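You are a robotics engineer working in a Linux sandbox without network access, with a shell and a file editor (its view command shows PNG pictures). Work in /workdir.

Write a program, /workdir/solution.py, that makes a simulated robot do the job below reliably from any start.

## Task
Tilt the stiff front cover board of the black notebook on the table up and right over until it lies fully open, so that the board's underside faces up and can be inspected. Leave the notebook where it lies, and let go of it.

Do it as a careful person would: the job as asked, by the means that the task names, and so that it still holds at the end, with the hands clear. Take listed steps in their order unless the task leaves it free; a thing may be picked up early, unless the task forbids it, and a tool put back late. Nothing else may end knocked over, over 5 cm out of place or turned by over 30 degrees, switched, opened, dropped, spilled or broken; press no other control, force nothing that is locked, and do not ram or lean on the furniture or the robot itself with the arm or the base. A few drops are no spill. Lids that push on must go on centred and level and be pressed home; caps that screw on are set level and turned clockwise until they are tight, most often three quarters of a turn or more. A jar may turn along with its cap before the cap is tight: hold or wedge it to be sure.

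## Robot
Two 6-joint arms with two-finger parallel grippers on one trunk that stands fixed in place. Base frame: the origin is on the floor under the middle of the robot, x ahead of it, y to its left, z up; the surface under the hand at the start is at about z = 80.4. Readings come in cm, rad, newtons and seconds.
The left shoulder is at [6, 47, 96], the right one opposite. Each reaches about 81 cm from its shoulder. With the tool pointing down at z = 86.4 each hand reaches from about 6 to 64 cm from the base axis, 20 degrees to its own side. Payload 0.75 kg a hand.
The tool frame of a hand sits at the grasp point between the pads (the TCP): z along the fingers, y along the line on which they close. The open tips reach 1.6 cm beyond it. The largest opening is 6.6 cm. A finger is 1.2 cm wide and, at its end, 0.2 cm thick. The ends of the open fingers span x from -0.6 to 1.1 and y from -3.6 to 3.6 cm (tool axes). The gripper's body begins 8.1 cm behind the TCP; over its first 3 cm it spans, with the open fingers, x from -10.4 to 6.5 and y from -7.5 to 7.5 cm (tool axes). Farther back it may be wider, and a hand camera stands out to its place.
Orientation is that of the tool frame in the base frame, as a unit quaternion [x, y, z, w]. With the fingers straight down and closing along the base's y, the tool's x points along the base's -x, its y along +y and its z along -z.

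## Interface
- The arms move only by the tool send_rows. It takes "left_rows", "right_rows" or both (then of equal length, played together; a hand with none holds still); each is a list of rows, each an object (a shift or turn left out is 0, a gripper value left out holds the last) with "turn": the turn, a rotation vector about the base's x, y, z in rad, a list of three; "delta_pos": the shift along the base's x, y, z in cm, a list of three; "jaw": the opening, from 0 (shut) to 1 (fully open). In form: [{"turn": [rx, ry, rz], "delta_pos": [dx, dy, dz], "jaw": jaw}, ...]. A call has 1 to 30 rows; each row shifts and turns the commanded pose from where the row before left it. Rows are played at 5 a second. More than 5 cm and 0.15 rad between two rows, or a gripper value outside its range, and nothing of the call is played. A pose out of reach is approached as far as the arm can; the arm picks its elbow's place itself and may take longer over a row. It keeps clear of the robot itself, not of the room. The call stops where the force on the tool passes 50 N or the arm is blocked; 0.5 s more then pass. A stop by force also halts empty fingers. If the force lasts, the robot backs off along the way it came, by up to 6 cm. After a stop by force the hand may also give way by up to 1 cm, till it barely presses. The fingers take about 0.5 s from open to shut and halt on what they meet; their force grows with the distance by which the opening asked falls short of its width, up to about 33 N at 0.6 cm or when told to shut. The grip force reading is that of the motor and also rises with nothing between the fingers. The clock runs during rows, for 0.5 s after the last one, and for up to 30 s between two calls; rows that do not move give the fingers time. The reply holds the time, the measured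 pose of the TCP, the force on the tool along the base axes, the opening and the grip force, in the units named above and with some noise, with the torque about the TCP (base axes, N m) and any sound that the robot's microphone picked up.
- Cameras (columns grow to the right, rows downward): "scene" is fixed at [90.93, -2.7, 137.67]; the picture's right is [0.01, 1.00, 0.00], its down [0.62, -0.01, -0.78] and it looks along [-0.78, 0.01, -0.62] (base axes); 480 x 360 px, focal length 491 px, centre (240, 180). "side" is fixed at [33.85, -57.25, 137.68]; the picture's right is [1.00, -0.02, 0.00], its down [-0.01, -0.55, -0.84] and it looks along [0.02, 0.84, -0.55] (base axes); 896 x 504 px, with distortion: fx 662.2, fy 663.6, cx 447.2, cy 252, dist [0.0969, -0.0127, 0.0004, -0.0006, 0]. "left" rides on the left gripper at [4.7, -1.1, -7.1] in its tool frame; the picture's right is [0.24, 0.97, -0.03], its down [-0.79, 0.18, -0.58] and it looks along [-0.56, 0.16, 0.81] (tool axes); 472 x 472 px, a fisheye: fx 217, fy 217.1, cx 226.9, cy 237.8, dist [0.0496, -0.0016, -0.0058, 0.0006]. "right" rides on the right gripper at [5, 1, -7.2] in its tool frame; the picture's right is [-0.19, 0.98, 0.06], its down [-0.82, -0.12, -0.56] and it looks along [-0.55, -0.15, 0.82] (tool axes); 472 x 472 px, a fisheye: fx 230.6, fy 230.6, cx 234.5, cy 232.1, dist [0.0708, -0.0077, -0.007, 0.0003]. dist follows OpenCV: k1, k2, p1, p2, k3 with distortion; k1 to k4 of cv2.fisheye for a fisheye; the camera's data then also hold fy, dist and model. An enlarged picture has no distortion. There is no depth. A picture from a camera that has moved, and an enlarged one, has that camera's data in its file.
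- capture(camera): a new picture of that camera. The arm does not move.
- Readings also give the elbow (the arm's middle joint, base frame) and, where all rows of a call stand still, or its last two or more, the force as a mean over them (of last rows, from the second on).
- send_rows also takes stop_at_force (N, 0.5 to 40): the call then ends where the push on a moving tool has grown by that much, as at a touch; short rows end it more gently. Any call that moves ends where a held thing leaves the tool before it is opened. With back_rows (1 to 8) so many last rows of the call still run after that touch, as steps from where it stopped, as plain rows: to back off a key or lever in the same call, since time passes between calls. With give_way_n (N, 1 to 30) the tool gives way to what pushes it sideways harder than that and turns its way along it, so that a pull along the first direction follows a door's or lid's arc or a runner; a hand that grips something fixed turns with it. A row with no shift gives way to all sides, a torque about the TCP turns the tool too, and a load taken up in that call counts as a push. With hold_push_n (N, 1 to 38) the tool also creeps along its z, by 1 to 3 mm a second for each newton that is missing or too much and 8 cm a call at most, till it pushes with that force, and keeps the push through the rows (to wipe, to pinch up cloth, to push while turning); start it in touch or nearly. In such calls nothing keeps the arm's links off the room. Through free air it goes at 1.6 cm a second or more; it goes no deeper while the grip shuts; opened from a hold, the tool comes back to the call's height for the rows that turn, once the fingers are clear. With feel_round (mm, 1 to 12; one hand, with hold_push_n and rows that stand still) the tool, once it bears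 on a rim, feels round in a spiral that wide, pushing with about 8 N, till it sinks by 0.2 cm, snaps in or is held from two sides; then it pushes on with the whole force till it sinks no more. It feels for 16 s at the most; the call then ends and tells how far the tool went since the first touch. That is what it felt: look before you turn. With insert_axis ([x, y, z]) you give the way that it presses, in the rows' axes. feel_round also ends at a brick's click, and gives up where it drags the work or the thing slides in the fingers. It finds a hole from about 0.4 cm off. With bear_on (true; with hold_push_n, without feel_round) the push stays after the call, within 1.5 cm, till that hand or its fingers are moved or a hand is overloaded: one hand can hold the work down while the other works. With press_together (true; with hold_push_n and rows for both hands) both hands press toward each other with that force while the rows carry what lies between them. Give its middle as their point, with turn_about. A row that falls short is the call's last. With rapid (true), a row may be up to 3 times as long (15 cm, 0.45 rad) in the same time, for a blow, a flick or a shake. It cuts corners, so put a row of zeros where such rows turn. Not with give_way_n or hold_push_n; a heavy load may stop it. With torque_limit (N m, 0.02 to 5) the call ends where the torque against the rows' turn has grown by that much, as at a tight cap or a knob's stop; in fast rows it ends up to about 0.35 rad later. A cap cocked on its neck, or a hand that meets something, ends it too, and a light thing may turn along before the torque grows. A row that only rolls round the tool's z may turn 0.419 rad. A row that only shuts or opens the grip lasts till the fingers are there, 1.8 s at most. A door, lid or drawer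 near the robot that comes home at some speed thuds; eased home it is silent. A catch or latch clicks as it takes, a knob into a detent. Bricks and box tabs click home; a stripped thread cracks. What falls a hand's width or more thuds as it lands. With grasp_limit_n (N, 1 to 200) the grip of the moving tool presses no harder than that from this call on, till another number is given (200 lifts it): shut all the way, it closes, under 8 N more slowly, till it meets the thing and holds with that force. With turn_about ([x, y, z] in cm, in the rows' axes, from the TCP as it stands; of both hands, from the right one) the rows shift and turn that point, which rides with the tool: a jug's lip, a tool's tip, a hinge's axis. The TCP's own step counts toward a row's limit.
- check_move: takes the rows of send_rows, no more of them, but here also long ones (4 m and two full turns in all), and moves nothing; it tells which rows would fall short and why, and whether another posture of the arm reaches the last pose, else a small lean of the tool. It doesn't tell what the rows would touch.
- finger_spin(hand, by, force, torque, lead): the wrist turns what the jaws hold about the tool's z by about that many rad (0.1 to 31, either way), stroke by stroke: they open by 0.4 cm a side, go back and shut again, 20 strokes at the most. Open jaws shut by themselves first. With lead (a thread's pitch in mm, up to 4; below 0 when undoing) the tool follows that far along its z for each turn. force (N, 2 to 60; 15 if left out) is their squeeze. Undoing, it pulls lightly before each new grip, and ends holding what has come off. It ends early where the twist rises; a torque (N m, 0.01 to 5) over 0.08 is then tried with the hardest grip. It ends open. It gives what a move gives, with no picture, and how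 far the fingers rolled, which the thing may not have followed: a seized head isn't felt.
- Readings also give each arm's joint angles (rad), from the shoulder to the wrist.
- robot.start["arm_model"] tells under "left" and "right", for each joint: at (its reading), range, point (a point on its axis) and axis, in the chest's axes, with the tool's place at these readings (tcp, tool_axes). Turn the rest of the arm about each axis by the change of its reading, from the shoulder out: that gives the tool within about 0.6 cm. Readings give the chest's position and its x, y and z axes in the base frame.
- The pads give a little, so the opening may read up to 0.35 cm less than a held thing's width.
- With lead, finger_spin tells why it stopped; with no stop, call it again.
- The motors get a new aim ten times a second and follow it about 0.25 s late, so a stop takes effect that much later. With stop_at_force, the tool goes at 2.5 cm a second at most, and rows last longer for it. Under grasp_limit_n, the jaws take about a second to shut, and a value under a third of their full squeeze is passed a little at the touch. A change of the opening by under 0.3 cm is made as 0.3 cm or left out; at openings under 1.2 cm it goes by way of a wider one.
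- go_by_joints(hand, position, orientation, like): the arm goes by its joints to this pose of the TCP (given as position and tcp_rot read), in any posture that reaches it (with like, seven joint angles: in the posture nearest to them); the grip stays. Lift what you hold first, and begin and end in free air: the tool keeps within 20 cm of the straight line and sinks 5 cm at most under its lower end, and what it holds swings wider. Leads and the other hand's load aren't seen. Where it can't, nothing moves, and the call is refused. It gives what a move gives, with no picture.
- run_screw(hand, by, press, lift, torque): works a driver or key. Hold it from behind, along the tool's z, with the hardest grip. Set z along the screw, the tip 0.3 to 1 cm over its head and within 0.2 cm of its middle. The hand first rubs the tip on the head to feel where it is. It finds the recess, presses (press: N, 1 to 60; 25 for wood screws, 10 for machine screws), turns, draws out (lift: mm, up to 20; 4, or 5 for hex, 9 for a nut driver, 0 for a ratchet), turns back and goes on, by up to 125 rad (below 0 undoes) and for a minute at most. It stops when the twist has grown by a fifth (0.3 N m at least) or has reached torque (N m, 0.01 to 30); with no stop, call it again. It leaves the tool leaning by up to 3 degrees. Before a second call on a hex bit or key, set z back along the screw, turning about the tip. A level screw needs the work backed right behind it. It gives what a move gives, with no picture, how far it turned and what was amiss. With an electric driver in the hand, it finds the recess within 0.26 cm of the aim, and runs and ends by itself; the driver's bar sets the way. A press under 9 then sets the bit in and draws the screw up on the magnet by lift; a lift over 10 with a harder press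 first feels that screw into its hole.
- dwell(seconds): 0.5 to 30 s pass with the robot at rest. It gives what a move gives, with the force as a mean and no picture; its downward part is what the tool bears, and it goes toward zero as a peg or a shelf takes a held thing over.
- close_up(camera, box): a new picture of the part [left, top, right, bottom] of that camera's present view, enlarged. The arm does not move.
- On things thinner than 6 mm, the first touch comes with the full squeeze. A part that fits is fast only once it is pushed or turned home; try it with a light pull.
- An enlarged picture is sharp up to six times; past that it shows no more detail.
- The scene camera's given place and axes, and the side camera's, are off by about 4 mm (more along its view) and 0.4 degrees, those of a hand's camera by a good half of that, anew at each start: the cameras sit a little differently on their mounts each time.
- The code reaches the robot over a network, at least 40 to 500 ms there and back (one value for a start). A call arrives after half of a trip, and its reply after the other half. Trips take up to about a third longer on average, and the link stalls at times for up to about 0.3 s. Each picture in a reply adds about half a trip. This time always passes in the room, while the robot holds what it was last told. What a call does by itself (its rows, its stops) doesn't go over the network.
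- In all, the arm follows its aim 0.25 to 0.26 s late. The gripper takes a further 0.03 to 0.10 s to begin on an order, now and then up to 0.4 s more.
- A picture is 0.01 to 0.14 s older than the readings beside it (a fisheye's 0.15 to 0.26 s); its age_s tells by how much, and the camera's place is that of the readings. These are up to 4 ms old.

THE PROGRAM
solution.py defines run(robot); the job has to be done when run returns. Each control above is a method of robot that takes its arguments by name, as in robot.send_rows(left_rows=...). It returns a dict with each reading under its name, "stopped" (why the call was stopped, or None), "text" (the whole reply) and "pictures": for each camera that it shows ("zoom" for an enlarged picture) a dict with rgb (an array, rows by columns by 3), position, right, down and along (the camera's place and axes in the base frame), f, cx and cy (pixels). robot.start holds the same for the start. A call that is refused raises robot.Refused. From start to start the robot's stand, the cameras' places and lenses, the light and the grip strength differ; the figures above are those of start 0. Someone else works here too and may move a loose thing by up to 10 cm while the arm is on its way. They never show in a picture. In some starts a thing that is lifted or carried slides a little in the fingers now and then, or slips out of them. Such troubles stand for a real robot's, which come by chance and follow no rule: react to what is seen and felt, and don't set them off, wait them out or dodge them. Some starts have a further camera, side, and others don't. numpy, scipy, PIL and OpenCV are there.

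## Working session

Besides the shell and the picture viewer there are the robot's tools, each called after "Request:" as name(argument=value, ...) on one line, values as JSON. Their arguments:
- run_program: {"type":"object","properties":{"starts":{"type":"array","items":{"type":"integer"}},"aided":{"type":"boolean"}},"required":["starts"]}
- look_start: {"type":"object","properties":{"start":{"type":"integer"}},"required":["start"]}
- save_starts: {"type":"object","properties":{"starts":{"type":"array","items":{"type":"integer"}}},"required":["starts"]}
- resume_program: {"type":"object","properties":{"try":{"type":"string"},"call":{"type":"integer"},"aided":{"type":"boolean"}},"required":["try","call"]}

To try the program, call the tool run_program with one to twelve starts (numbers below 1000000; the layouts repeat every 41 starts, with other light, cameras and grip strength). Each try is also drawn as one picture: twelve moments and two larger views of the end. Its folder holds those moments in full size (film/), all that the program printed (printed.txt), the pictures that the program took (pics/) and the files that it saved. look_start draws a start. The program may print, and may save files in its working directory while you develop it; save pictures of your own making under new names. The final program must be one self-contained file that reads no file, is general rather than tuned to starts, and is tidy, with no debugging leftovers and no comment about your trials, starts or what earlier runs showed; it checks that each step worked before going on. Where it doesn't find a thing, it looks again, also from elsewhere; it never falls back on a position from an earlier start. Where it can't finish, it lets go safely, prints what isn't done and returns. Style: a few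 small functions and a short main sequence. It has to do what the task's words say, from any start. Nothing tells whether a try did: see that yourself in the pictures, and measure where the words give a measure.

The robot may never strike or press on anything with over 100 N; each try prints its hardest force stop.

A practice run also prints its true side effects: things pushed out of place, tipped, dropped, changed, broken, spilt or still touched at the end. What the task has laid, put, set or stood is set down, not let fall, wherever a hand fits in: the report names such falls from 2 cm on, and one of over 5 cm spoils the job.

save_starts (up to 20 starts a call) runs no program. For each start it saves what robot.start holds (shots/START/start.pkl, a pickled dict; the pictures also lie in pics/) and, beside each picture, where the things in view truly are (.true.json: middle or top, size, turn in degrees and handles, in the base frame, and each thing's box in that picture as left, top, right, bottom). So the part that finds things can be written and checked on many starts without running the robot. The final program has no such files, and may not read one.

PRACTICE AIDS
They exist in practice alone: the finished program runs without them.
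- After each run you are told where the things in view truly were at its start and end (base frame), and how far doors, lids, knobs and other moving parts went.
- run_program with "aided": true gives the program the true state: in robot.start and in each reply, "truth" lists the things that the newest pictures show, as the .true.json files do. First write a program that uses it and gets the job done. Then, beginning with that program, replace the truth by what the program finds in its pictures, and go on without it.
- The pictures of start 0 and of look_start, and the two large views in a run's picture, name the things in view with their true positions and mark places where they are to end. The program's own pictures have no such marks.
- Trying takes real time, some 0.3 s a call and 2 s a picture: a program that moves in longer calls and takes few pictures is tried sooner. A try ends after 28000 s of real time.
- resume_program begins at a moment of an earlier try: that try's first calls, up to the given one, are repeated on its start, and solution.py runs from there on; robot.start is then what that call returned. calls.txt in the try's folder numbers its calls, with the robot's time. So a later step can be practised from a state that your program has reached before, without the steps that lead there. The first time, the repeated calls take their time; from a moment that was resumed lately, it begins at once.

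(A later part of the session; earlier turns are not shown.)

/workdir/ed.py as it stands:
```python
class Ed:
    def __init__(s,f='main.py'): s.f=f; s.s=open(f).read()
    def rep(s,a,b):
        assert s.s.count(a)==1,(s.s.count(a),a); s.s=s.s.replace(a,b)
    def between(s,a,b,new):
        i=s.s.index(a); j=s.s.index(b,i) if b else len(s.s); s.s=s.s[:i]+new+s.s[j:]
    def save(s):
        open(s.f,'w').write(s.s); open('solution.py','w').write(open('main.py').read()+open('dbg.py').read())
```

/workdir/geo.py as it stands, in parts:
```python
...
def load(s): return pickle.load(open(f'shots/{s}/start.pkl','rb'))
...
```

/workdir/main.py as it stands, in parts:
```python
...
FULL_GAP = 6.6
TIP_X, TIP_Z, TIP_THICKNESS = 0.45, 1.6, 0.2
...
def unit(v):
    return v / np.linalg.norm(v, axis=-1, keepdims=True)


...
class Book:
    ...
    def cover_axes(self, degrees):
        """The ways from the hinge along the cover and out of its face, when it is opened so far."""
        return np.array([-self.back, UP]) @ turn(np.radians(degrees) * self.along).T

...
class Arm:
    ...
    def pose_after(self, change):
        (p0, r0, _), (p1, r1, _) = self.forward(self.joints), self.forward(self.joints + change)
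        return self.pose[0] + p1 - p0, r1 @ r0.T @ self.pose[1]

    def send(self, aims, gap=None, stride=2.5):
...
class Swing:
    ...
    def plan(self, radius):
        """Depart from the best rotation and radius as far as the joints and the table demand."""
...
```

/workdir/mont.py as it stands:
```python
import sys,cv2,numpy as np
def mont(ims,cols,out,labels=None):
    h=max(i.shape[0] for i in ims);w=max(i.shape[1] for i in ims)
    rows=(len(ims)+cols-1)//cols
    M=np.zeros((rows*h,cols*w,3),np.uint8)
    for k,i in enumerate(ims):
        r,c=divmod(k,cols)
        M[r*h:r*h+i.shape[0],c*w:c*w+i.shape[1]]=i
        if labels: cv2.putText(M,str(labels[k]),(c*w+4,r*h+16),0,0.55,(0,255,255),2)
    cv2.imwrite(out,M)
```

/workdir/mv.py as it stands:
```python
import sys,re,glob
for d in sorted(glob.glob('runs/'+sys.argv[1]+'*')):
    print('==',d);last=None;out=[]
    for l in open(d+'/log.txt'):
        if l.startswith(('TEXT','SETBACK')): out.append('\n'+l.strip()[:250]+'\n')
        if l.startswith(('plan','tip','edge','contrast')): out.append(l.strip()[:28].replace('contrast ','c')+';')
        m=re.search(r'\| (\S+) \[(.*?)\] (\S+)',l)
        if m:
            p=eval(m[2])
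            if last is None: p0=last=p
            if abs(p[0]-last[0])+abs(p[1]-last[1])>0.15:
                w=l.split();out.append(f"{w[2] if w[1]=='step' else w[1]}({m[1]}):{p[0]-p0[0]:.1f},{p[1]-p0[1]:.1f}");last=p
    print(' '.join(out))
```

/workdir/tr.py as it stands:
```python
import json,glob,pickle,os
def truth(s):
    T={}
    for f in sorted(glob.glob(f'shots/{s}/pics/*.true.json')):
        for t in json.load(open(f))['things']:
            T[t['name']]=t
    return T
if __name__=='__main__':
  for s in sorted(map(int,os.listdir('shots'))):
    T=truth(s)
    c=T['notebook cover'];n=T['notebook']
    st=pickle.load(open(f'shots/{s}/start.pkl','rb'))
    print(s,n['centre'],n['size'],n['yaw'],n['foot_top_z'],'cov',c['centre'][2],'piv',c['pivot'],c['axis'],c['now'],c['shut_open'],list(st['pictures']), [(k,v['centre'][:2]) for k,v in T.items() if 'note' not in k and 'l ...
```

```bash
cd /workdir && grep -E "deg|tip|edge|bes-|bes0" runs/014_start13/log.txt | head -34 | cut -c1-130; cat t5.py
```

```text
tip [ 0.31 -0.35  0.06]
edge 0.0
42.1 step bes0.5,0.6 err [ 0.15 -0.06  0.14] gap 6.61 F [-4.5  7.6  5.6] | -0.0 [38.5, -4.5, 73.8] 175.0
43.5 step bes0.5,0.6 err [-0.26  0.23 -0.23] gap 6.61 F [ 2.8 -1.   3.5] | -0.0 [38.5, -4.5, 73.8] 175.0
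44.7 step bes0.5,0.6 err [-0.24  0.05 -0.09] gap 6.61 F [-6.8  5.5  6.9] | -0.0 [38.5, -4.5, 73.8] 175.0
45.9 step bes0.5,0.6 err [ 0.1  -0.01  0.15] gap 6.61 F [-4.3  3.   6.4] | -0.0 [38.5, -4.5, 73.8] 175.0
46.9 step bes0.05,0.6 err [-0.06  0.08 -0.03] gap 6.61 F [-7.3  6.7  7.2] | -0.0 [38.5, -4.5, 73.8] 175.0
47.9 step bes-0.35,0.6 err [ 0.04  0.1  -0.15] gap 6.61 F [-7.3  9.   7.1] | -0.0 [38.5, -4.5, 73.8] 175.0
49.0 step deg0 err [-0.06  0.13 -0.35] gap 6.52 F [ 7.4 -4.9 -3.7] | -0.0 [38.5, -4.6, 73.8] 175.0
50.2 step deg2 err [-0.19  0.15 -0.59] gap 6.55 F [ 7.4 -4.1 -8.9] | -0.0 [38.5, -4.6, 73.8] 175.0
51.4 step deg4 err [-0.24  0.27 -0.75] gap 6.61 F [  5.3  -5.2 -12.4] | -0.0 [38.5, -4.6, 73.8] 175.0
52.6 step deg7 err [-0.17  0.11 -0.39] gap 6.61 F [  6.7  -6.3 -11.6] | 3.4 [38.5, -4.6, 73.8] 176.0
53.9 step deg10 err [-0.1  -0.04 -0.09] gap 6.61 F [  6.4  -7.2 -11.8] | 8.5 [38.5, -4.7, 73.8] 176.0
55.1 step deg15 err [-0.07  0.03 -0.01] gap 6.61 F [ 0.9 -2.5  5.6] | 14.0 [38.5, -4.7, 73.8] 176.0
56.9 step deg20 err [ 0.04  0.11 -0.18] gap 6.61 F [ -3.4   2.1 -10.7] | 17.7 [38.6, -4.7, 73.8] 176.0
58.1 step deg26 err [ 0.01  0.07 -0.15] gap 6.61 F [-1.9  1.4 -9.8] | 23.4 [38.6, -4.7, 73.8] 176.0
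59.3 step deg32 err [ 0.05  0.07 -0.05] gap 6.61 F [-3.3  2.1 -8.9] | 29.5 [38.6, -4.7, 73.8] 176.0
60.5 step deg40 err [0.03 0.03 0.03] gap 6.19 F [ -2.4   1.5 -10.2] | 37.0 [38.6, -4.7, 73.8] 176.0
61.7 step deg48 err [ 0.03  0.01 -0.02] gap 5.47 F [-1.4  0.6 -9.4] | 44.0 [38.6, -4.8, 73.8] 176.0
63.4 step deg56 err [ 0.04 -0.   -0.09] gap 4.81 F [-1.1  0.4 -9.1] | 50.9 [38.6, -4.8, 73.8] 176.0
65.0 step deg64 err [ 0.04 -0.01  0.23] gap 4.1 F [-10.1   7.9   4.7] | 59.0 [38.6, -4.8, 73.8] 175.0
66.2 step deg72 err [-0.07  0.17 -0.06] gap 3.53 F [-9.1  7.5  6.1] | 62.9 [38.6, -5.0, 73.8] 175.0
67.3 step deg80 err [-0.35 -0.19 -0.14] gap 2.79 F [-8.8 10.2  6. ] | 64.5 [38.9, -5.9, 73.8] 173.0
68.8 step deg88 err [-0.07 -0.01 -0.19] gap 2.79 F [-10.5   8.2   4.9] | 72.0 [39.0, -6.1, 73.8] 172.0
70.0 step deg96 err [ 0.08 -0.09 -0.05] gap 2.79 F [-10.    8.5   5.3] | 76.7 [39.0, -6.2, 73.8] 172.0
71.2 step deg104 err [-0.13 -0.21  0.  ] gap 2.79 F [-8.4  8.1  6.1] | 75.7 [39.0, -6.7, 73.8] 171.0
72.3 step deg112 err [-0.19 -0.05 -0.11] gap 2.79 F [-9.8  9.7  5.1] | 76.5 [39.0, -7.0, 73.8] 170.0
73.6 step deg120 err [ 0.01 -0.11  0.07] gap 3.37 F [-11.6   8.4   4.6] | 85.2 [39.0, -7.1, 73.8] 170.0
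74.8 step deg128 err [-0.11  0.05 -0.08] gap 4.27 F [-10.9   8.9   5.8] | 89.8 [39.0, -7.1, 73.8] 170.0
76.0 step deg136 err [ 0.09  0.06 -0.17] gap 5.11 F [-12.4   7.8   5. ] | 119.0 [39.0, -7.1, 73.8] 170.0
77.2 step deg144 err [ 0.01  0.   -0.12] gap 5.9 F [-12.   10.4   5.5] | 179.5 [39.0, -7.1, 73.8] 170.0
78.4 step deg152 err [-0.08  0.04 -0.01] gap 6.61 F [-12.5   8.8   4.9] | 179.5 [39.0, -7.1, 73.8] 170.0
79.8 step deg160 err [-0.06  0.01 -0.02] gap 6.61 F [-13.4   8.9   5.2] | 179.5 [39.0, -7.1, 73.8] 170.0
81.7 step deg166 err [ 0.05  0.1  -0.  ] gap 6.61 F [-13.3   9.2   6.4] | 179.5 [39.0, -7.1, 73.8] 170.0
from main import *
from geo import load,tbook
from tr import truth
import sys,time
np.set_printoptions(precision=2,suppress=True,linewidth=180)
class R:
    def check_move(s,**k): return {'text':''}
def setup(s,shift=(0,0,0)):
    r=R(); r.start=load(s); T=truth(s); b=tbook(T)
    book=Book(b[0]+shift[0],b[1]+shift[1],T['notebook']['foot_top_z'][0],b[3]+shift[2],b[4],b[5]/b[4])
    arms={h:Arm(r,h) for h in HANDS}
    views=[View(p,arms.get(c)) for c,p in r.start['pictures'].items()]
    for a in arms.values():
        sh=a.points[1]; a.pose=(sh + [26, -17 * np.sign(sh[1]), 13.0], np.diag([-1.0, 1.0, -1.0])); a.joints=a.inverse(a.pose);a.aim=a.pose
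    return arms,book,views
def detail(sw):
    j=sw.arm.joints
    for d,dep in zip(sw.KNOTS,sw.departures):
        (p,r),g=sw.carrying(d);k=sw.arm.joints=sw.arm.inverse((p,r));sp,n=sw.book.cover_axes(d)
        print('   ',d,'rad %.2f'%dep[3],'dip %.0f slant %.0f obl %.0f twist %.0f'%tuple(np.degrees([np.arcsin(-r[2,2]),np.arctan2(r[:,2]@sw.book.back,-r[:,2]@sw.out),np.arcsin(r[:,2]@n),np.arcsin(r[:,1]@sp)])),'room %.1f'%(BODY@r.T+p-sw.book.foot)[:,2].min(),k)
if __name__=='__main__':
  for s in map(int,sys.argv[1:]) if len(sys.argv)>1 else range(41):
    arms,book,views=setup(s);t=time.time()
    S=[Swing(a,book,side,.7,0) for a in arms.values() for side in(1,-1)]
    print(s,book.values,' | '.join('%s%+d %.1f %.3f'%(w.arm.hand[0],w.side,w.strain,w.crowding(views)) for w in S),'t %.1f'%(time.time()-t))
    if len(sys.argv)>1: detail(S[0])
```

```bash
cd /workdir && ls runs/014_start13/film runs/014_start8/film; cat shots/13/*scene*.true.json 2>/dev/null | head -50; ls shots/13 shots/13/*
```

```text
runs/014_start13/film:
00_0s.png
01_5s.png
02_17s.png
03_29s.png
04_40s.png
05_51s.png
06_62s.png
07_74s.png
08_86s.png
09_97s.png
10_109s.png
11_111s.png

runs/014_start8/film:
00_0s.png
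01_6s.png
02_21s.png
03_39s.png
04_55s.png
05_72s.png
06_92s.png
07_104s.png
08_123s.png
09_145s.png
10_170s.png
11_189s.png
shots/13/start.pkl

shots/13:
pics
start.pkl

shots/13/pics:
000_left.json
000_left.png
000_left.true.json
000_right.json
000_right.png
000_right.true.json
000_scene.json
000_scene.png
000_scene.true.json
000_side.json
000_side.png
000_side.true.json
```

View /workdir/runs/014_start13/film.png

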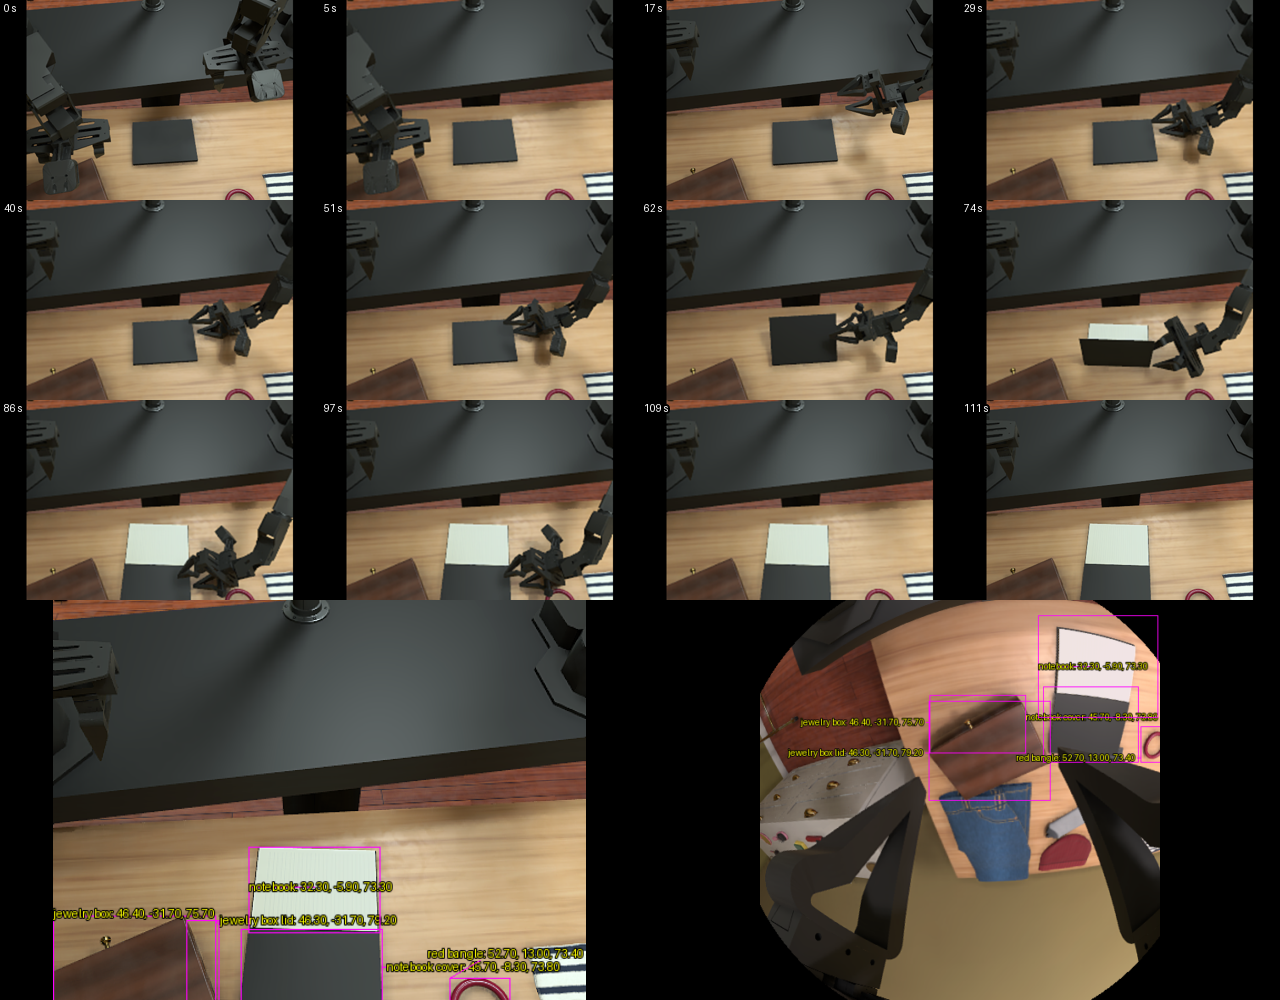

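```bash
cd /workdir && ls runs/014_start13/pics | grep png | tr '\n' ' '; python3 -c "
from mont import *
import glob
d='runs/014_start13/'
g=lambda i:np.uint8(255*(i/255.)**0.55)
I=[]
for f in ('06_62s','07_74s'):
    i=cv2.imread(d+'film/'+f+'.png');print(i.shape);h,w=i.shape[:2]
    I.append(g(cv2.resize(i[int(h*.42):int(h*.95),int(w*.3):int(w*.95)],(760,470),interpolation=cv2.INTER_CUBIC)))
F=sorted(glob.glob(d+'pics/*left.png'))
for f in F[-3:-1]: I.append(g(cv2.resize(cv2.imread(f)[60:400,60:420],None,fx=2,fy=2,interpolation=cv2.INTER_CUBIC)))
mont(I,2,'my/z.png')
"
```

```text
000_left.png 000_right.png 000_scene.png 000_side.png 001_scene.png 002_right.png 003_left.png 004_side.png 011_scene.png 012_right.png 013_left.png 014_side.png 015_left.png 017_left.png 027_left.png 040_left.png 061_left.png 080_left.png 106_scene.png 107_right.png 108_left.png 109_side.png (400, 640, 3)
(400, 640, 3)
```

View /workdir/my/z.png

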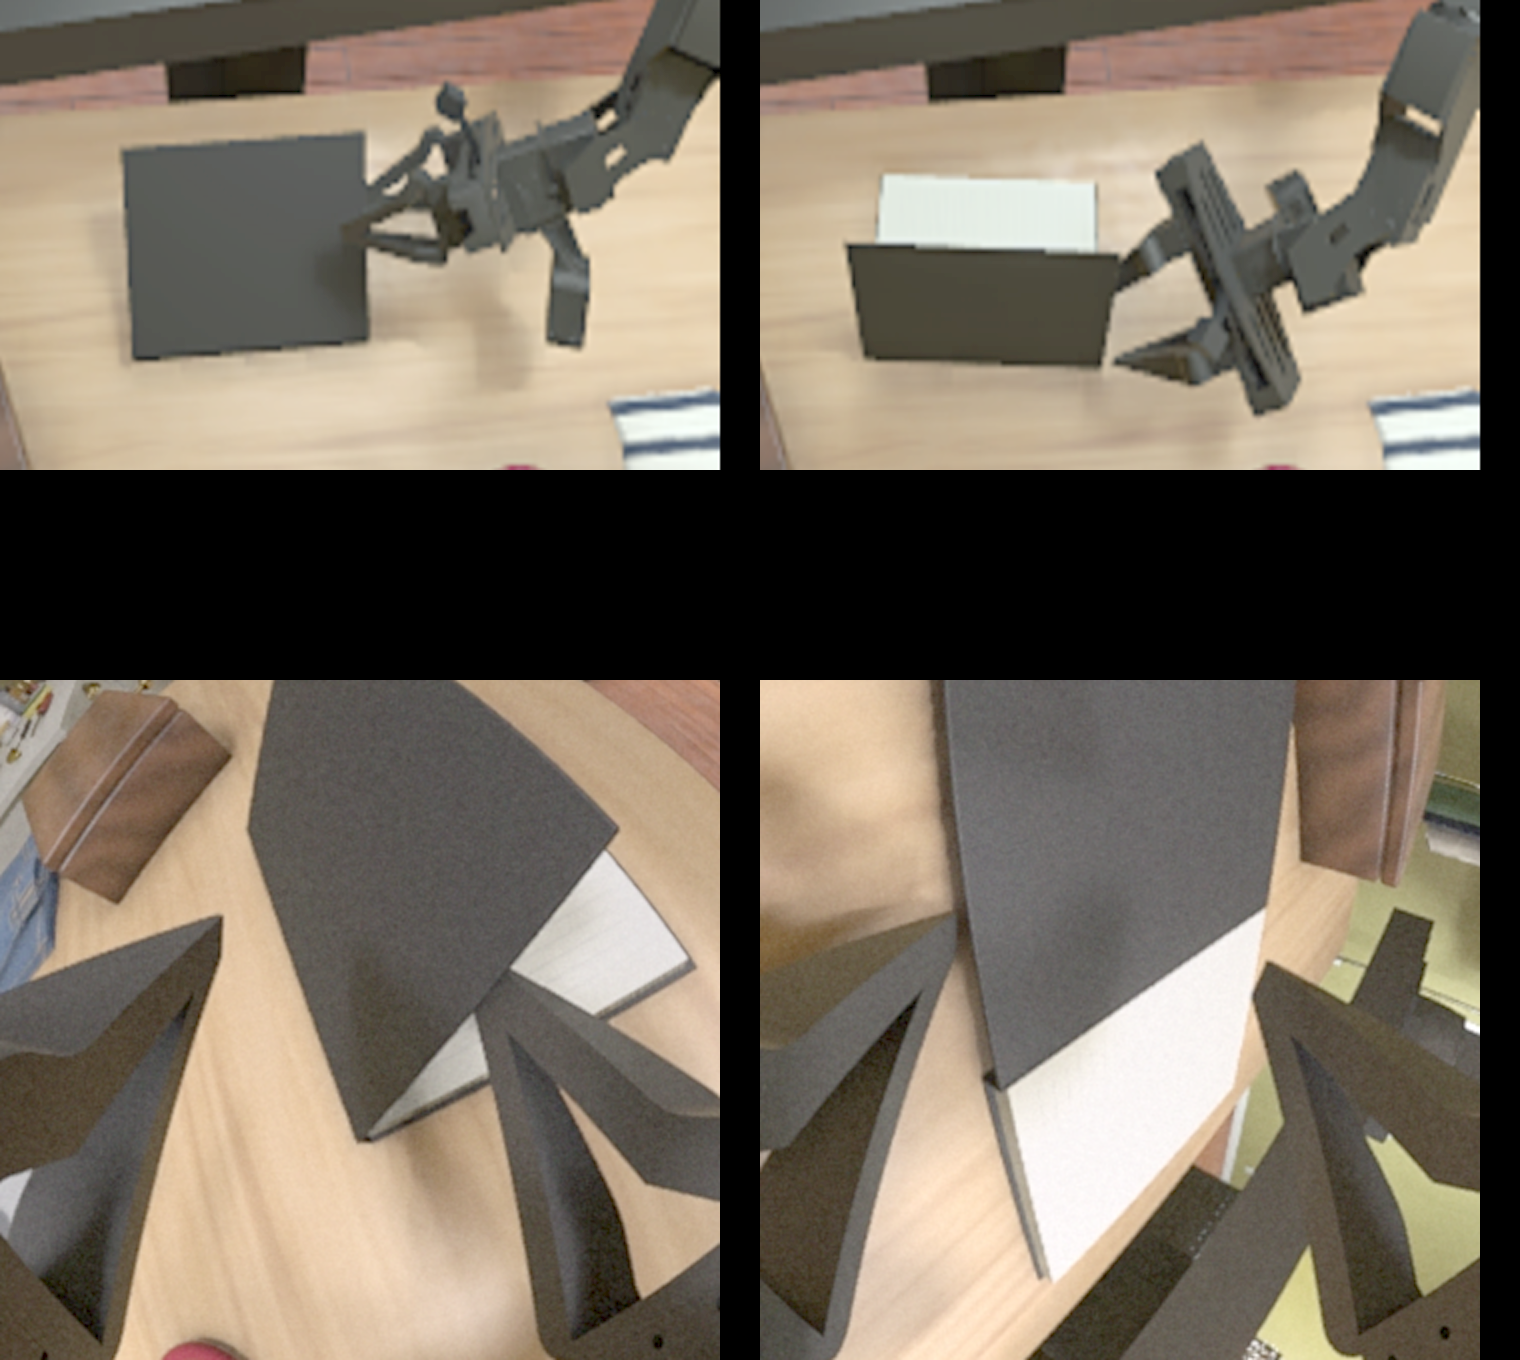

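```bash
cd /workdir && python3 t5.py 13 1; python3 mv.py 014 | cut -c1-520
```

```text
13 [31.7  -4.   72.9  -0.08 13.7   1.35] l+1 0.3 0.004 | l-1 26.4 0.138 | r+1 2.8 0.112 | r-1 0.3 0.183 t 2.7
    0.0 rad 0.70 dip 28 slant -3 obl -28 twist -1 room 1.6 [ 0.75  0.73  2.01  1.96  0.89 -1.15]
    14.333333333333334 rad 0.70 dip 20 slant 0 obl -20 twist 0 room 2.1 [ 0.72  0.73  2.03  2.05  1.01 -0.98]
    28.666666666666668 rad 0.70 dip 22 slant 0 obl -19 twist 0 room 4.3 [ 0.7   0.68  2.    1.97  0.96 -0.64]
    43.0 rad 0.70 dip 26 slant -0 obl -19 twist -0 room 6.1 [ 0.69  0.64  1.94  1.84  0.87 -0.27]
    57.333333333333336 rad 0.69 dip 30 slant -0 obl -16 twist -0 room 6.4 [0.67 0.63 1.86 1.69 0.81 0.12]
    71.66666666666667 rad 0.67 dip 34 slant -0 obl -10 twist -0 room 6.3 [0.67 0.65 1.77 1.54 0.76 0.53]
    86.0 rad 0.65 dip 38 slant -0 obl -2 twist -0 room 6.5 [0.67 0.69 1.67 1.38 0.73 0.98]
    100.33333333333334 rad 0.63 dip 40 slant 0 obl 7 twist 0 room 6.2 [0.66 0.72 1.63 1.33 0.72 1.35]
    114.66666666666667 rad 0.61 dip 40 slant 0 obl 16 twist 0 room 6.3 [0.67 0.74 1.6  1.32 0.72 1.68]
    129.0 rad 0.60 dip 40 slant 0 obl 24 twist 0 room 6.8 [0.66 0.78 1.52 1.28 0.73 2.  ]
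    143.33333333333334 rad 0.60 dip 40 slant 0 obl 31 twist 0 room 6.1 [0.66 0.84 1.43 1.24 0.74 2.28]
    157.66666666666669 rad 0.60 dip 40 slant 0 obl 36 twist 0 room 4.6 [0.65 0.91 1.34 1.21 0.76 2.53]
    172.0 rad 0.60 dip 40 slant 0 obl 40 twist 0 room 2.9 [0.64 0.98 1.26 1.2  0.77 2.73]
1 [31.5  -0.1  72.    0.12 14.3   1.36] l+1 0.4 0.004 | l-1 4.5 0.094 | r+1 10.1 0.112 | r-1 0.3 0.098 t 2.5
    0.0 rad 0.70 dip 28 slant -3 obl -28 twist -1 room 1.7 [ 0.78  0.69  2.26  2.34  0.94 -1.42]
    14.333333333333334 rad 0.70 dip 20 slant 0 obl -20 twist 0 room 2.2 [ 0.75  0.69  2.29  2.4   1.09 -1.22]
    28.666666666666668 rad 0.70 dip 22 slant 0 obl -19 twist 0 room 4.5 [ 0.72  0.62  2.27  2.32  1.01 -0.9 ]
    43.0 rad 0.70 dip 26 slant -0 obl -19 twist -0 room 6.4 [ 0.69  0.55  2.23  2.2   0.88 -0.55]
    57.333333333333336 rad 0.69 dip 30 slant -0 obl -16 twist -0 room 6.8 [ 0.66  0.51  2.17  2.05  0.77 -0.17]
    71.66666666666667 rad 0.67 dip 34 slant -0 obl -10 twist -0 room 6.8 [0.64 0.52 2.09 1.9  0.69 0.23]
    86.0 rad 0.65 dip 38 slant -0 obl -2 twist -0 room 7.0 [0.62 0.55 2.   1.74 0.63 0.68]
    100.33333333333334 rad 0.63 dip 40 slant 0 obl 7 twist 0 room 6.6 [0.61 0.57 1.97 1.69 0.61 1.05]
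    114.66666666666667 rad 0.61 dip 40 slant 0 obl 16 twist 0 room 6.7 [0.61 0.6  1.93 1.67 0.61 1.37]
    129.0 rad 0.60 dip 40 slant 0 obl 24 twist 0 room 7.1 [0.6  0.64 1.87 1.63 0.61 1.69]
    143.33333333333334 rad 0.60 dip 40 slant 0 obl 31 twist 0 room 6.3 [0.59 0.69 1.79 1.59 0.62 1.97]
    157.66666666666669 rad 0.60 dip 40 slant 0 obl 36 twist 0 room 4.8 [0.58 0.75 1.72 1.55 0.63 2.21]
    172.0 rad 0.60 dip 40 slant 0 obl 40 twist 0 room 3.0 [0.56 0.82 1.66 1.55 0.63 2.4 ]
== runs/014_start1
plan left 1 0.35 0 [0.7  0.7; tip [ 0.17 -0.16  0.45]; edge -0.04; deg0(-0.0):0.0,-0.3 deg7(5.7):0.0,-0.5 deg10(7.3):0.1,-0.6 deg15(12.1):0.2,-0.8 c48 1.16; 
SETBACK the cover did not come along with the fingers
 plan left 1 0.36 0 [0.7  0.7; tip [ 0.17 -0.15  0.51]; edge -0.06; bes-0.35,0.7(-0.0):0.2,-1.0 deg7(-0.0):0.4,-1.2 c48 1.14; 
SETBACK the cover did not come along with the fingers
 plan left 1 0.36 0 [0.7  0.7; tip [ 0.12 -0.11  0.54]; edge -0.06; bes-0.35,0.7(-0.0):0.4,-1.5 deg10(7.5):0.7,-2.0 deg15(11.8):0.8,-2.2 c48 1.21; 
SETBACK the cover did not come along with the fingers
 plan left 1 0.36 0 [0.7  0.7; tip [ 0.14 -0.13  0.54]; edge -0.06; bes0.05,0.7(-0.0):0.8,-2.4 bes-0.35,0.7(-0.0):0.9,-2.7 deg7(3.6):0.9,-2.9 deg10(7.8):1.0,-3.0 deg15(13.5):1.1,-3.2 c48 1.22; 
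SETBACK the cover did not come along with the fingers
 plan left 1 0.36 0 [0.7  0.7; tip [ 0.15 -0.14  0.48]; edge -0.06; bes-0.35,0.7(-0.0):1.1,-3.5 deg7(3.2):1.2,-3.7 deg10(8.1):1.3,-3.9 deg15(12.9):1.4,-4.1 c48 1.24; 
SETBACK the cover did not come along with the fingers

== runs/014_start10
plan left 1 0.26 0 [0.7  0.7; tip [ 0.07 -0.06 -0.03]; edge 0.0; deg0(-0.0):0.0,-0.2 deg10(7.7):0.1,-0.6 deg15(13.0):0.1,-0.8 deg32(29.3):0.2,-1.0 c48 5.76; deg56(54.2):0.2,-1.2 deg64(64.3):0.3,-1.3 deg136(146.1):0.3,-1.5 deg152(162.5):0.4,-1.7 deg160(171.6):0.5,-1.8 c160 4.88; c180 2.95; c180 0.0; c180 0.0; c180 4.38;
== runs/014_start12
plan left 1 0.31 0 [0.7  0.7; tip [ 0.27 -0.23  0.04]; edge -0.06; deg4(0.1):0.0,-0.2 c48 5.57; deg152(150.8):0.1,-0.4 c160 4.6; c180 3.7; c180 3.03; c180 4.6; c180 3.92;
== runs/014_start13
plan left 1 0.31 0 [0.7  0.7; tip [ 0.31 -0.35  0.06]; edge 0.0; deg10(8.5):0.0,-0.2 deg48(44.0):0.1,-0.3 c48 5.41; deg72(62.9):0.1,-0.5 deg80(64.5):0.4,-1.4 deg88(72.0):0.5,-1.6 deg104(75.7):0.5,-2.2 deg112(76.5):0.5,-2.5 c160 4.59; c180 2.96; c180 2.78; c180 2.73; c180 4.34;
== runs/014_start2
plan left 1 0.96 0 [0.71 0.7; tip [ 0.07 -0.07 -0.09]; edge -0.02; deg2(1.8):0.0,-0.2 c48 5.33; deg128(131.1):-0.1,-0.5 deg136(139.9):0.0,-0.9 deg144(152.5):0.1,-1.4 deg152(159.3):0.2,-1.6 c160 4.53; deg166(179.9):0.3,-1.7 c180 3.3; c180 0.0; c180 0.0; c180 4.29;
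== runs/014_start22
plan left 1 0.94 0 [0.7  0.7; tip [ 0.09 -0.08 -0.35]; edge -0.02; deg7(4.5):0.0,-0.2 c48 5.21; deg136(132.2):-0.1,-0.5 deg144(142.4):-0.1,-0.7 c160 4.05; shift(176.6):-0.1,-0.9 c180 3.47; c180 0.0; c180 0.0; c180 3.41;
== runs/014_start3
plan left 1 0.31 0 [0.7  0.7; tip [ 0.18 -0.16  0.37]; edge -0.02; c48 4.75; deg56(54.8):0.0,-0.2 deg152(148.9):0.1,-0.3 c160 4.34; shift(171.9):0.1,-0.5 c180 2.98; c180 3.04; c180 4.47; c180 3.69;
== runs/014_start4
plan left 1 0.25 0 [0.7  0.7; tip [ 0.06 -0.06  0.32]; edge -0.04; deg2(-0.0):0.0,-0.2 deg15(14.2):0.0,-0.4 c48 5.36; deg144(142.1):0.1,-0.7 c160 4.52; deg166(167.8):0.1,-0.9 shift(172.7):0.2,-1.0 c180 3.12; c180 0.0; c180 0.0; c180 3.6;
== runs/014_start5
plan left 1 0.25 0 [0.7  0.7; tip [-0.17  0.17  0.37]; edge 0.0; deg4(2.3):0.0,-0.3 c48 5.89; deg152(159.3):0.1,-0.4 c160 4.58; 
TEXT None ['left hand out of reach, approached as far as the arm can: row 16 (row 16: joint 6 at its end (1 is at the shoulder); short by 1.9 cm and 0.087 rad)', "left joints allow a turn about the tool's z of: [6.109, 0.0]"]
 
SETBACK the left arm was held up

== runs/014_start6
plan left 1 0.26 0 [0.7  0.7; tip [ 0.25 -0.22  0.36]; edge -0.06; deg0(-0.0):0.0,-0.2 deg4(-0.0):-0.1,-0.3 c48 5.34; deg64(60.9):0.0,-0.4 deg152(147.8):-0.1,-0.5 c160 4.22; c180 3.02; c180 0.0; c180 4.1; c180 4.26;
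== runs/014_start8
plan left 1 0.38 0 [0.7  0.7; tip [ 0.1  -0.11 -0.11]; edge -0.02; deg7(4.6):0.1,-0.3 deg10(9.5):0.1,-0.5 deg15(14.6):0.2,-0.7 deg26(24.4):0.1,-0.9 deg32(2.1):0.2,-1.0 c48 1.19; 
SETBACK the cover did not come along with the fingers
 plan left 1 0.5 0 [0.7  0.7 ; tip [ 0.18 -0.19 -0.2 ]; edge -0.02; deg4(1.5):0.3,-1.3 deg7(6.3):0.4,-1.6 deg15(12.8):0.3,-1.7 deg26(23.9):0.4,-1.9 deg40(36.3):0.4,-2.1 c48 4.51; deg56(50.1):0.4,-2.3 deg64(54.3):0.6,-2.8 deg72(60.5):0.7,-3.0 deg80(66.0):0.8,-3.2 deg112(82.0):0.8,-3.6 deg120(87.1):0.8,-3.9 deg136(179.9):0.7,-4.0 c160 4.01; c180 3.27; c180 0.0; c180 0.0; c180 3.82;
== runs/014_start9
plan left 1 1.36 0 [0.7  0.7; tip [ 0.34 -0.36 -0.13]; edge -0.04; deg2(1.6):-0.1,-0.2 deg7(5.4):0.0,-0.3 c48 5.34; deg56(52.7):0.0,-0.5 deg144(136.2):-0.1,-0.8 deg152(152.6):-0.2,-0.9 c160 4.62; deg166(166.2):-0.6,-1.1 shift(174.2):-0.7,-1.2 shift(170.0):-0.6,-1.3 c180 4.15; c180 3.62; c180 0.0; c180 3.1;
```

```bash
cd /workdir && cp main.py main_v2.py && python3 - <<'E'
from ed import Ed
e=Ed()
e.between('    def best_rotation(self, degrees):','    def plan(self, radius):','''    @staticmethod
    def lean(degrees):
        """The fingers' slope against the board. Above 0 the tip bears on its face and slides easily."""
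        return np.tan(np.radians(np.interp(degrees, [0, 28, 90, 172], [-27, 6, 8, 40])))

    def best_rotation(self, degrees):
        """Fingers pointing in over the edge, with the edge lying flat across a pad."""
        spoke, normal = self.book.cover_axes(degrees)
        slant = np.radians(np.interp(degrees, [20, 90, 130, 172], [self.slant, 35, 32, 7]))
        z = unit(self.lean(degrees) * normal - np.cos(slant) * self.out - np.sin(slant) * spoke)
        y = unit(np.cross(z, spoke))
        return np.column_stack([np.cross(y, z), y, z])

    def grip(self, degrees):
        """The opening, and the edge's place in it as the board rests on one finger or, past upright, the other."""
        gap = np.interp(degrees, [45, 80, 115, 150], [FULL_GAP, 2.8, 2.8, FULL_GAP])
        depth = np.interp(degrees, [0, 22, 28, 60], [0.45, 0.9, 1.2, 3.0])
        first = gap / 2 - depth * max(self.lean(degrees), 0)
        return gap, np.array([TIP_X, self.side * np.interp(degrees, [90, 112], [first, -gap / 2]), TIP_Z - depth])

''')
e.rep('''        self.send([self.pose_after(change + lead)], gap, stride)''','''        self.send([self.pose_after(lead), self.pose_after(lead + change)], gap, stride)''')
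e.save()
E
python3 t5.py 13 1 2 9; python3 -c "
from geo import load
print(load(1)['arm_model']['left']['range'])"
```

```text
13 [31.7  -4.   72.9  -0.08 13.7   1.35] l+1 0.3 0.000 | l-1 24.5 0.188 | r+1 2.8 0.161 | r-1 0.3 0.156 t 2.8
    0.0 rad 0.70 dip 27 slant -3 obl -27 twist -1 room 1.4 [ 0.75  0.74  2.01  1.97  0.91 -1.17]
    14.333333333333334 rad 0.71 dip 13 slant 7 obl -11 twist 2 room 0.8 [ 0.73  0.79  2.11  2.29  1.18 -1.13]
    28.666666666666668 rad 0.72 dip 3 slant 17 obl 6 twist -1 room 1.1 [ 0.77  0.83  2.15  2.54  1.4  -1.  ]
    43.0 rad 0.70 dip 5 slant 16 obl 6 twist -0 room 1.5 [ 0.73  0.78  2.09  2.46  1.26 -0.65]
    57.333333333333336 rad 0.69 dip 12 slant 16 obl 7 twist -0 room 1.8 [ 0.73  0.73  2.03  2.42  1.06 -0.33]
    71.66666666666667 rad 0.67 dip 21 slant 16 obl 7 twist 0 room 3.0 [0.72 0.67 1.97 2.27 0.83 0.07]
    86.0 rad 0.65 dip 31 slant 12 obl 8 twist 0 room 4.9 [0.69 0.66 1.84 1.88 0.66 0.65]
    100.33333333333334 rad 0.63 dip 35 slant 8 obl 12 twist 0 room 5.2 [0.68 0.69 1.75 1.65 0.66 1.12]
    114.66666666666667 rad 0.61 dip 36 slant 4 obl 18 twist 0 room 5.6 [0.67 0.73 1.66 1.5  0.69 1.52]
    129.0 rad 0.60 dip 38 slant 0 obl 23 twist 0 room 6.6 [0.65 0.78 1.53 1.32 0.74 1.94]
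    143.33333333333334 rad 0.60 dip 37 slant 0 obl 29 twist 0 room 5.8 [0.64 0.84 1.46 1.34 0.77 2.17]
    157.66666666666669 rad 0.60 dip 37 slant 1 obl 34 twist 0 room 4.4 [0.64 0.9  1.37 1.3  0.76 2.43]
    172.0 rad 0.60 dip 40 slant -0 obl 40 twist 0 room 3.1 [0.64 0.97 1.26 1.18 0.77 2.75]
1 [31.5  -0.1  72.    0.12 14.3   1.36] l+1 0.4 0.022 | l-1 3.7 0.116 | r+1 8.4 0.156 | r-1 0.3 0.045 t 2.7
    0.0 rad 0.70 dip 27 slant -3 obl -27 twist -1 room 1.5 [ 0.78  0.7   2.26  2.34  0.97 -1.43]
    14.333333333333334 rad 0.71 dip 12 slant 4 obl -10 twist 1 room 0.8 [ 0.76  0.79  2.32  2.52  1.34 -1.3 ]
    28.666666666666668 rad 0.72 dip 1 slant 14 obl 6 twist -1 room 1.1 [ 0.82  0.87  2.34  2.75  1.61 -1.1 ]
    43.0 rad 0.70 dip 4 slant 14 obl 6 twist -0 room 1.5 [ 0.76  0.78  2.31  2.7   1.45 -0.8 ]
    57.333333333333336 rad 0.69 dip 12 slant 16 obl 7 twist 0 room 2.1 [ 0.75  0.68  2.28  2.7   1.21 -0.5 ]
    71.66666666666667 rad 0.67 dip 21 slant 16 obl 7 twist 0 room 3.4 [ 0.73  0.59  2.24  2.61  0.92 -0.18]
    86.0 rad 0.65 dip 31 slant 12 obl 8 twist 0 room 5.4 [0.67 0.55 2.14 2.3  0.67 0.32]
    100.33333333333334 rad 0.63 dip 35 slant 8 obl 12 twist 0 room 5.7 [0.64 0.56 2.06 2.06 0.62 0.78]
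    114.66666666666667 rad 0.61 dip 36 slant 4 obl 18 twist 0 room 6.0 [0.62 0.59 1.98 1.89 0.62 1.19]
    129.0 rad 0.60 dip 38 slant 0 obl 23 twist 0 room 6.9 [0.6  0.64 1.88 1.68 0.63 1.63]
    143.33333333333334 rad 0.60 dip 37 slant 0 obl 29 twist 0 room 6.0 [0.58 0.69 1.82 1.68 0.66 1.85]
    157.66666666666669 rad 0.60 dip 37 slant 1 obl 34 twist 0 room 4.6 [0.57 0.75 1.75 1.65 0.65 2.09]
    172.0 rad 0.60 dip 40 slant 0 obl 40 twist 0 room 3.2 [0.56 0.81 1.66 1.53 0.63 2.41]
2 [40.4  67.4  76.4   0.01 15.9   1.36] l+1 1.0 0.027 | l-1 0.2 0.076 | r+1 596.4 0.138 | r-1 405.3 0.116 t 1.9
    0.0 rad 0.71 dip 27 slant 10 obl -27 twist 4 room 1.6 [-1.04  1.1   0.96  0.68  1.96 -0.9 ]
    14.333333333333334 rad 0.71 dip 16 slant 22 obl -10 twist 4 room 1.9 [-1.1   1.1   1.    0.92  1.98 -0.54]
    28.666666666666668 rad 0.71 dip 8 slant 28 obl 6 twist -2 room 2.9 [-1.11  1.1   1.02  1.1   1.99 -0.26]
    43.0 rad 0.71 dip 13 slant 24 obl 6 twist -2 room 4.6 [-1.05  1.1   0.91  1.07  2.    0.08]
    57.333333333333336 rad 0.70 dip 19 slant 22 obl 7 twist -1 room 4.8 [-0.99  1.1   0.82  1.01  1.97  0.37]
    71.66666666666667 rad 0.67 dip 28 slant 20 obl 8 twist -1 room 6.2 [-0.94  1.1   0.73  0.9   1.93  0.65]
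    86.0 rad 0.65 dip 43 slant 16 obl 8 twist -2 room 9.4 [-0.86  1.1   0.6   0.7   1.88  0.91]
    100.33333333333334 rad 0.61 dip 56 slant 11 obl 14 twist -7 room 11.7 [-0.79  1.07  0.6   0.5   1.81  1.11]
    114.66666666666667 rad 0.57 dip 63 slant 5 obl 24 twist -14 room 12.2 [-0.74  1.07  0.6   0.39  1.76  1.3 ]
    129.0 rad 0.53 dip 67 slant 0 obl 35 twist -21 room 12.0 [-0.69  1.08  0.6   0.31  1.71  1.48]
    143.33333333333334 rad 0.57 dip 23 slant 39 obl 41 twist 19 room 4.4 [-0.85  1.1   0.88  1.14  1.55  2.16]
    157.66666666666669 rad 0.56 dip 27 slant 43 obl 41 twist 22 room 3.4 [-0.81  1.1   0.89  1.11  1.43  2.42]
    172.0 rad 0.55 dip 38 slant 45 obl 43 twist 24 room 2.9 [-0.77  1.1   0.87  0.96  1.31  2.66]
9 [41.8  -8.3  81.8  -0.11 15.7   1.36] l+1 1.2 0.000 | l-1 81.6 0.188 | r+1 3.1 0.116 | r-1 0.3 0.147 t 2.9
    0.0 rad 0.70 dip 27 slant -2 obl -27 twist -1 room 1.6 [ 0.64  0.68  1.62  1.5   0.9  -0.59]
    14.333333333333334 rad 0.70 dip 10 slant -2 obl -10 twist 0 room 0.8 [ 0.58  0.75  1.63  1.77  1.14 -0.56]
    28.666666666666668 rad 0.70 dip -2 slant 9 obl 6 twist -0 room 1.1 [ 0.59  0.75  1.73  2.12  1.22 -0.52]
    43.0 rad 0.70 dip 3 slant 13 obl 6 twist -0 room 1.9 [ 0.6   0.7   1.67  2.09  1.06 -0.17]
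    57.333333333333336 rad 0.69 dip 11 slant 16 obl 7 twist 0 room 3.0 [0.61 0.67 1.59 1.96 0.85 0.23]
    71.66666666666667 rad 0.67 dip 21 slant 16 obl 7 twist 0 room 4.3 [0.61 0.68 1.45 1.63 0.73 0.79]
    86.0 rad 0.65 dip 31 slant 12 obl 8 twist 0 room 6.3 [0.59 0.75 1.21 1.19 0.8  1.45]
    100.33333333333334 rad 0.63 dip 35 slant 8 obl 12 twist 0 room 6.6 [0.58 0.84 1.03 1.03 0.91 1.88]
    114.66666666666667 rad 0.61 dip 36 slant 4 obl 18 twist 0 room 6.9 [0.58 0.94 0.84 0.95 1.01 2.24]
    129.0 rad 0.60 dip 36 slant 3 obl 23 twist 1 room 7.1 [0.57 1.07 0.6  0.92 1.1  2.6 ]
    143.33333333333334 rad 0.59 dip 32 slant 8 obl 29 twist 4 room 5.8 [0.57 1.1  0.61 1.   1.   2.8 ]
    157.66666666666669 rad 0.57 dip 28 slant 15 obl 31 twist 5 room 3.5 [0.58 1.09 0.71 1.11 0.83 2.9 ]
    172.0 rad 0.46 dip 38 slant 15 obl 40 twist -16 room 2.5 [0.61 1.1  0.7  0.88 0.84 2.9 ]
[[-3.05433, 3.05433], [-1.81514, 1.22173], [0.0, 0.0], [0.03491, 3.10669], [-3.05433, 3.05433], [-1.8326, 2.19911], [-3.05433, 3.05433]]
```

```bash
cd /workdir && python3 - <<'E'
from ed import Ed
e=Ed()
e.rep("[0, 28, 90, 172], [-27, 6, 8, 40]","[0, 28, 90, 172], [-28, 6, 8, 40]")
e.rep("np.interp(degrees, [0, 90], [0.5, 2.5])","np.interp(degrees, [0, 60], [0.5, 2.5])")
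e.rep("(0, 2, 4, 7, 10, 15, 20, 26, 32, 40, 48))","[*range(0, 28, 2), *range(28, 49, 4)])")
e.rep("np.linspace(0, 1, 7)[1:]","np.linspace(0, 1, 16)[1:]")
e.save()
E
```

```text
(no output)
```

Request:
run_program(starts=[1], aided=true)

```text
start 1: the program ran to its end; ended at 104 s after 92 calls; force stops 0; side effects: none; picture: runs/015_start1/film.png
truly, at the start (base frame, cm): notebook cover middle [31.5, -0.1, 73.1], turned to -0.0 degrees (shut 0.0, open 180.0); notebook middle [31.5, -0.1, 72.5], turned -173.0 degrees; red bangle middle [48.8, 20.6, 72.6], turned 97.0 degrees; jewelry box lid middle [52.5, -30.9, 78.3], turned to -0.0 degrees (shut 0.0, open 102.0); jewelry box middle [52.6, -30.9, 74.8], turned 82.0 degrees; gray sock middle [67.8, 3.8, 72.8], its own corners (two of the hem, then the upper outer ends) [[82.7, -6.7, 73.1], [70.4, 11.2, 72.8], [50.7, 9.4, 72.8], [51.5, 2.8, 73.1]], the middle of its top edge [73.4, 1.8, 72.3], 100% lying open
truly, at the end (base frame, cm): notebook cover middle [45.5, 0.2, 73.0], turned to 179.6 degrees (shut 0.0, open 180.0); jewelry box lid middle [52.5, -30.9, 78.3], turned to -0.0 degrees (shut 0.0, open 102.0); jewelry box middle [52.6, -30.9, 74.8], turned 82.0 degrees; red bangle middle [48.8, 20.6, 72.6], turned 97.0 degrees
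truly, parts that move: notebook cover turns from 0 (shut) to 180 (open) degrees: -0 at the start, -0 to 179.6 on the way, 179.6 at the end; jewelry box lid turns from 0 (shut) to 102 (open) degrees: -0 at the start, -0 to -0 on the way, -0 at the end
The cover lies fully open.
```

```bash
cd /workdir && grep -E "deg|tip|edge|bes-|bes0|plan" runs/015_start1/log.txt | head -41 | cut -c1-130
```

```text
plan left 1 0.35 0 [0.7  0.71 0.72 0.7  0.69 0.67 0.65 0.63 0.61 0.6  0.6  0.6  0.6 ]
tip [ 0.13 -0.12  0.47]
edge -0.04
32.1 step bes0.5,0.7 err [ 0.02 -0.1  -0.03] gap 6.61 F [-4.7  5.8  6.6] | -0.0 [38.6, 0.7, 73.1] -173.0
33.0 step bes0.05,0.7 err [-0.12  0.01 -0.04] gap 6.61 F [-4.2  6.6  3.5] | -0.0 [38.6, 0.7, 73.1] -173.0
34.1 step bes-0.35,0.7 err [-0.05  0.08 -0.05] gap 6.61 F [-4.4  7.2  2.7] | -0.0 [38.6, 0.6, 73.1] -173.0
35.3 step deg0 err [-0.28  0.21 -0.39] gap 6.61 F [ 5.6 -2.6 -6.8] | -0.0 [38.6, 0.6, 73.1] -173.0
36.7 step deg2 err [-0.29  0.08 -0.09] gap 6.61 F [ 2.3 -3.8  4. ] | 0.5 [38.6, 0.6, 73.1] -173.0
37.7 step deg4 err [-0.12  0.05 -0.09] gap 6.61 F [ 2.1 -3.9  4.4] | 2.1 [38.7, 0.5, 73.1] -173.0
38.8 step deg6 err [ 0.01  0.04 -0.13] gap 6.61 F [ 4.1 -4.   3.2] | 3.8 [38.7, 0.4, 73.1] -173.0
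39.8 step deg8 err [ 0.06  0.03 -0.03] gap 6.61 F [ 4.4 -3.8  3. ] | 6.1 [38.7, 0.4, 73.1] -173.0
40.8 step deg10 err [-0.02 -0.11  0.02] gap 6.61 F [ 4.5 -3.1  4.1] | 8.1 [38.7, 0.3, 73.1] -173.0
41.8 step deg12 err [-0.05 -0.05  0.  ] gap 6.61 F [ 5.1 -4.9  5.1] | 9.8 [38.7, 0.3, 73.1] -173.0
42.8 step deg14 err [-0.06 -0.04 -0.05] gap 6.61 F [ 5.9 -4.1  4.3] | 11.2 [38.7, 0.3, 73.1] -173.0
43.8 step deg16 err [-0.18 -0.02  0.01] gap 6.61 F [ 4.  -5.1  3.9] | 13.3 [38.7, 0.3, 73.1] -173.0
44.8 step deg18 err [ 0.01 -0.06 -0.  ] gap 6.61 F [-5.2  4.  10. ] | 15.3 [38.7, 0.3, 73.1] -173.0
45.8 step deg20 err [ 0.15 -0.04  0.09] gap 6.61 F [-0.3  1.5  7.6] | 17.9 [38.7, 0.3, 73.1] -173.0
47.0 step deg22 err [-0.09 -0.12 -0.06] gap 6.61 F [ 6.1 -4.3  4. ] | 18.7 [38.7, 0.3, 73.1] -173.0
48.0 step deg24 err [-0.1  -0.04  0.03] gap 6.61 F [ 6.5 -4.1  4. ] | 20.9 [38.7, 0.3, 73.1] -173.0
49.0 step deg26 err [-0.01 -0.05  0.01] gap 6.61 F [ 6.  -4.2  3.5] | 22.7 [38.7, 0.3, 73.1] -173.0
50.0 step deg28 err [-0.05 -0.01 -0.02] gap 6.61 F [ 5.9 -4.9  3. ] | 24.3 [38.7, 0.3, 73.1] -173.0
51.4 step deg32 err [-0.15  0.   -0.59] gap 6.61 F [-5.9  4.3 -9.6] | 25.0 [38.7, 0.3, 73.1] -173.0
52.9 step deg36 err [ 0.07  0.04 -0.32] gap 6.61 F [ -3.8   3.6 -10. ] | 30.9 [38.7, 0.3, 73.1] -173.0
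54.1 step deg40 err [-0.03  0.04 -0.25] gap 6.61 F [-7.2  4.4 -9. ] | 34.9 [38.7, 0.3, 73.1] -173.0
55.3 step deg44 err [-0.05  0.04 -0.18] gap 6.61 F [-6.   4.1 -9.7] | 39.0 [38.7, 0.3, 73.1] -173.0
57.0 step deg48 err [ 0.15  0.09 -0.03] gap 6.3 F [ -6.2   3.6 -10. ] | 44.4 [38.7, 0.3, 73.1] -173.0
58.4 step deg56 err [-0.05 -0.01 -0.03] gap 5.46 F [ -4.9   3.7 -10.4] | 51.1 [38.8, 0.3, 73.1] -173.0
59.6 step deg64 err [-0.03 -0.05 -0.09] gap 4.55 F [-4.7  3.4 -9.7] | 58.6 [38.8, 0.3, 73.1] -173.0
60.8 step deg72 err [ 0.02  0.07 -0.07] gap 3.67 F [-4.5  3.2 -9.5] | 66.6 [38.8, 0.3, 73.1] -173.0
62.0 step deg80 err [ 0.09  0.05 -0.12] gap 2.8 F [-3.2  2.3 -8.8] | 74.5 [38.8, 0.3, 73.1] -173.0
63.2 step deg88 err [ 0.01  0.08 -0.15] gap 2.8 F [-2.5  2.2 -8.9] | 81.3 [38.8, 0.3, 73.1] -173.0
64.9 step deg96 err [ 0.01 -0.01  0.21] gap 2.8 F [-10.4   6.4   5.7] | 84.9 [38.8, 0.3, 73.1] -173.0
66.1 step deg104 err [-0.08 -0.03  0.17] gap 2.8 F [-9.1  6.7  6.4] | 87.1 [38.8, 0.3, 73.1] -173.0
67.3 step deg112 err [-0.09  0.07 -0.13] gap 2.8 F [-9.5  6.6  5.7] | 91.2 [38.8, 0.3, 73.1] -173.0
68.5 step deg120 err [-0.14  0.04 -0.09] gap 3.22 F [-10.7   6.3   6.3] | 111.4 [38.7, 0.3, 73.1] -173.0
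69.8 step deg128 err [-0.08 -0.02 -0.04] gap 4.2 F [-10.9   6.9   6.2] | 120.3 [38.7, 0.2, 73.1] -173.0
71.0 step deg136 err [-0.14  0.03  0.03] gap 5.08 F [-11.    6.    6.1] | 129.0 [38.7, 0.1, 73.1] -173.0
72.7 step deg144 err [ 0.11 -0.01 -0.04] gap 5.98 F [-10.1   5.8   6.5] | 140.4 [38.7, 0.0, 73.1] -174.0
73.9 step deg152 err [-0.13  0.12 -0.  ] gap 6.61 F [-9.6  6.3  6.5] | 149.7 [38.6, -0.2, 73.1] -173.0
75.3 step deg160 err [ 0.04  0.12 -0.16] gap 6.61 F [-11.8   6.9   5.7] | 160.7 [38.6, -0.3, 73.1] -174.0
76.9 step deg166 err [-0.05  0.03 -0.11] gap 6.61 F [-10.9   8.1   6.6] | 167.6 [38.5, -0.4, 73.1] -174.0
```

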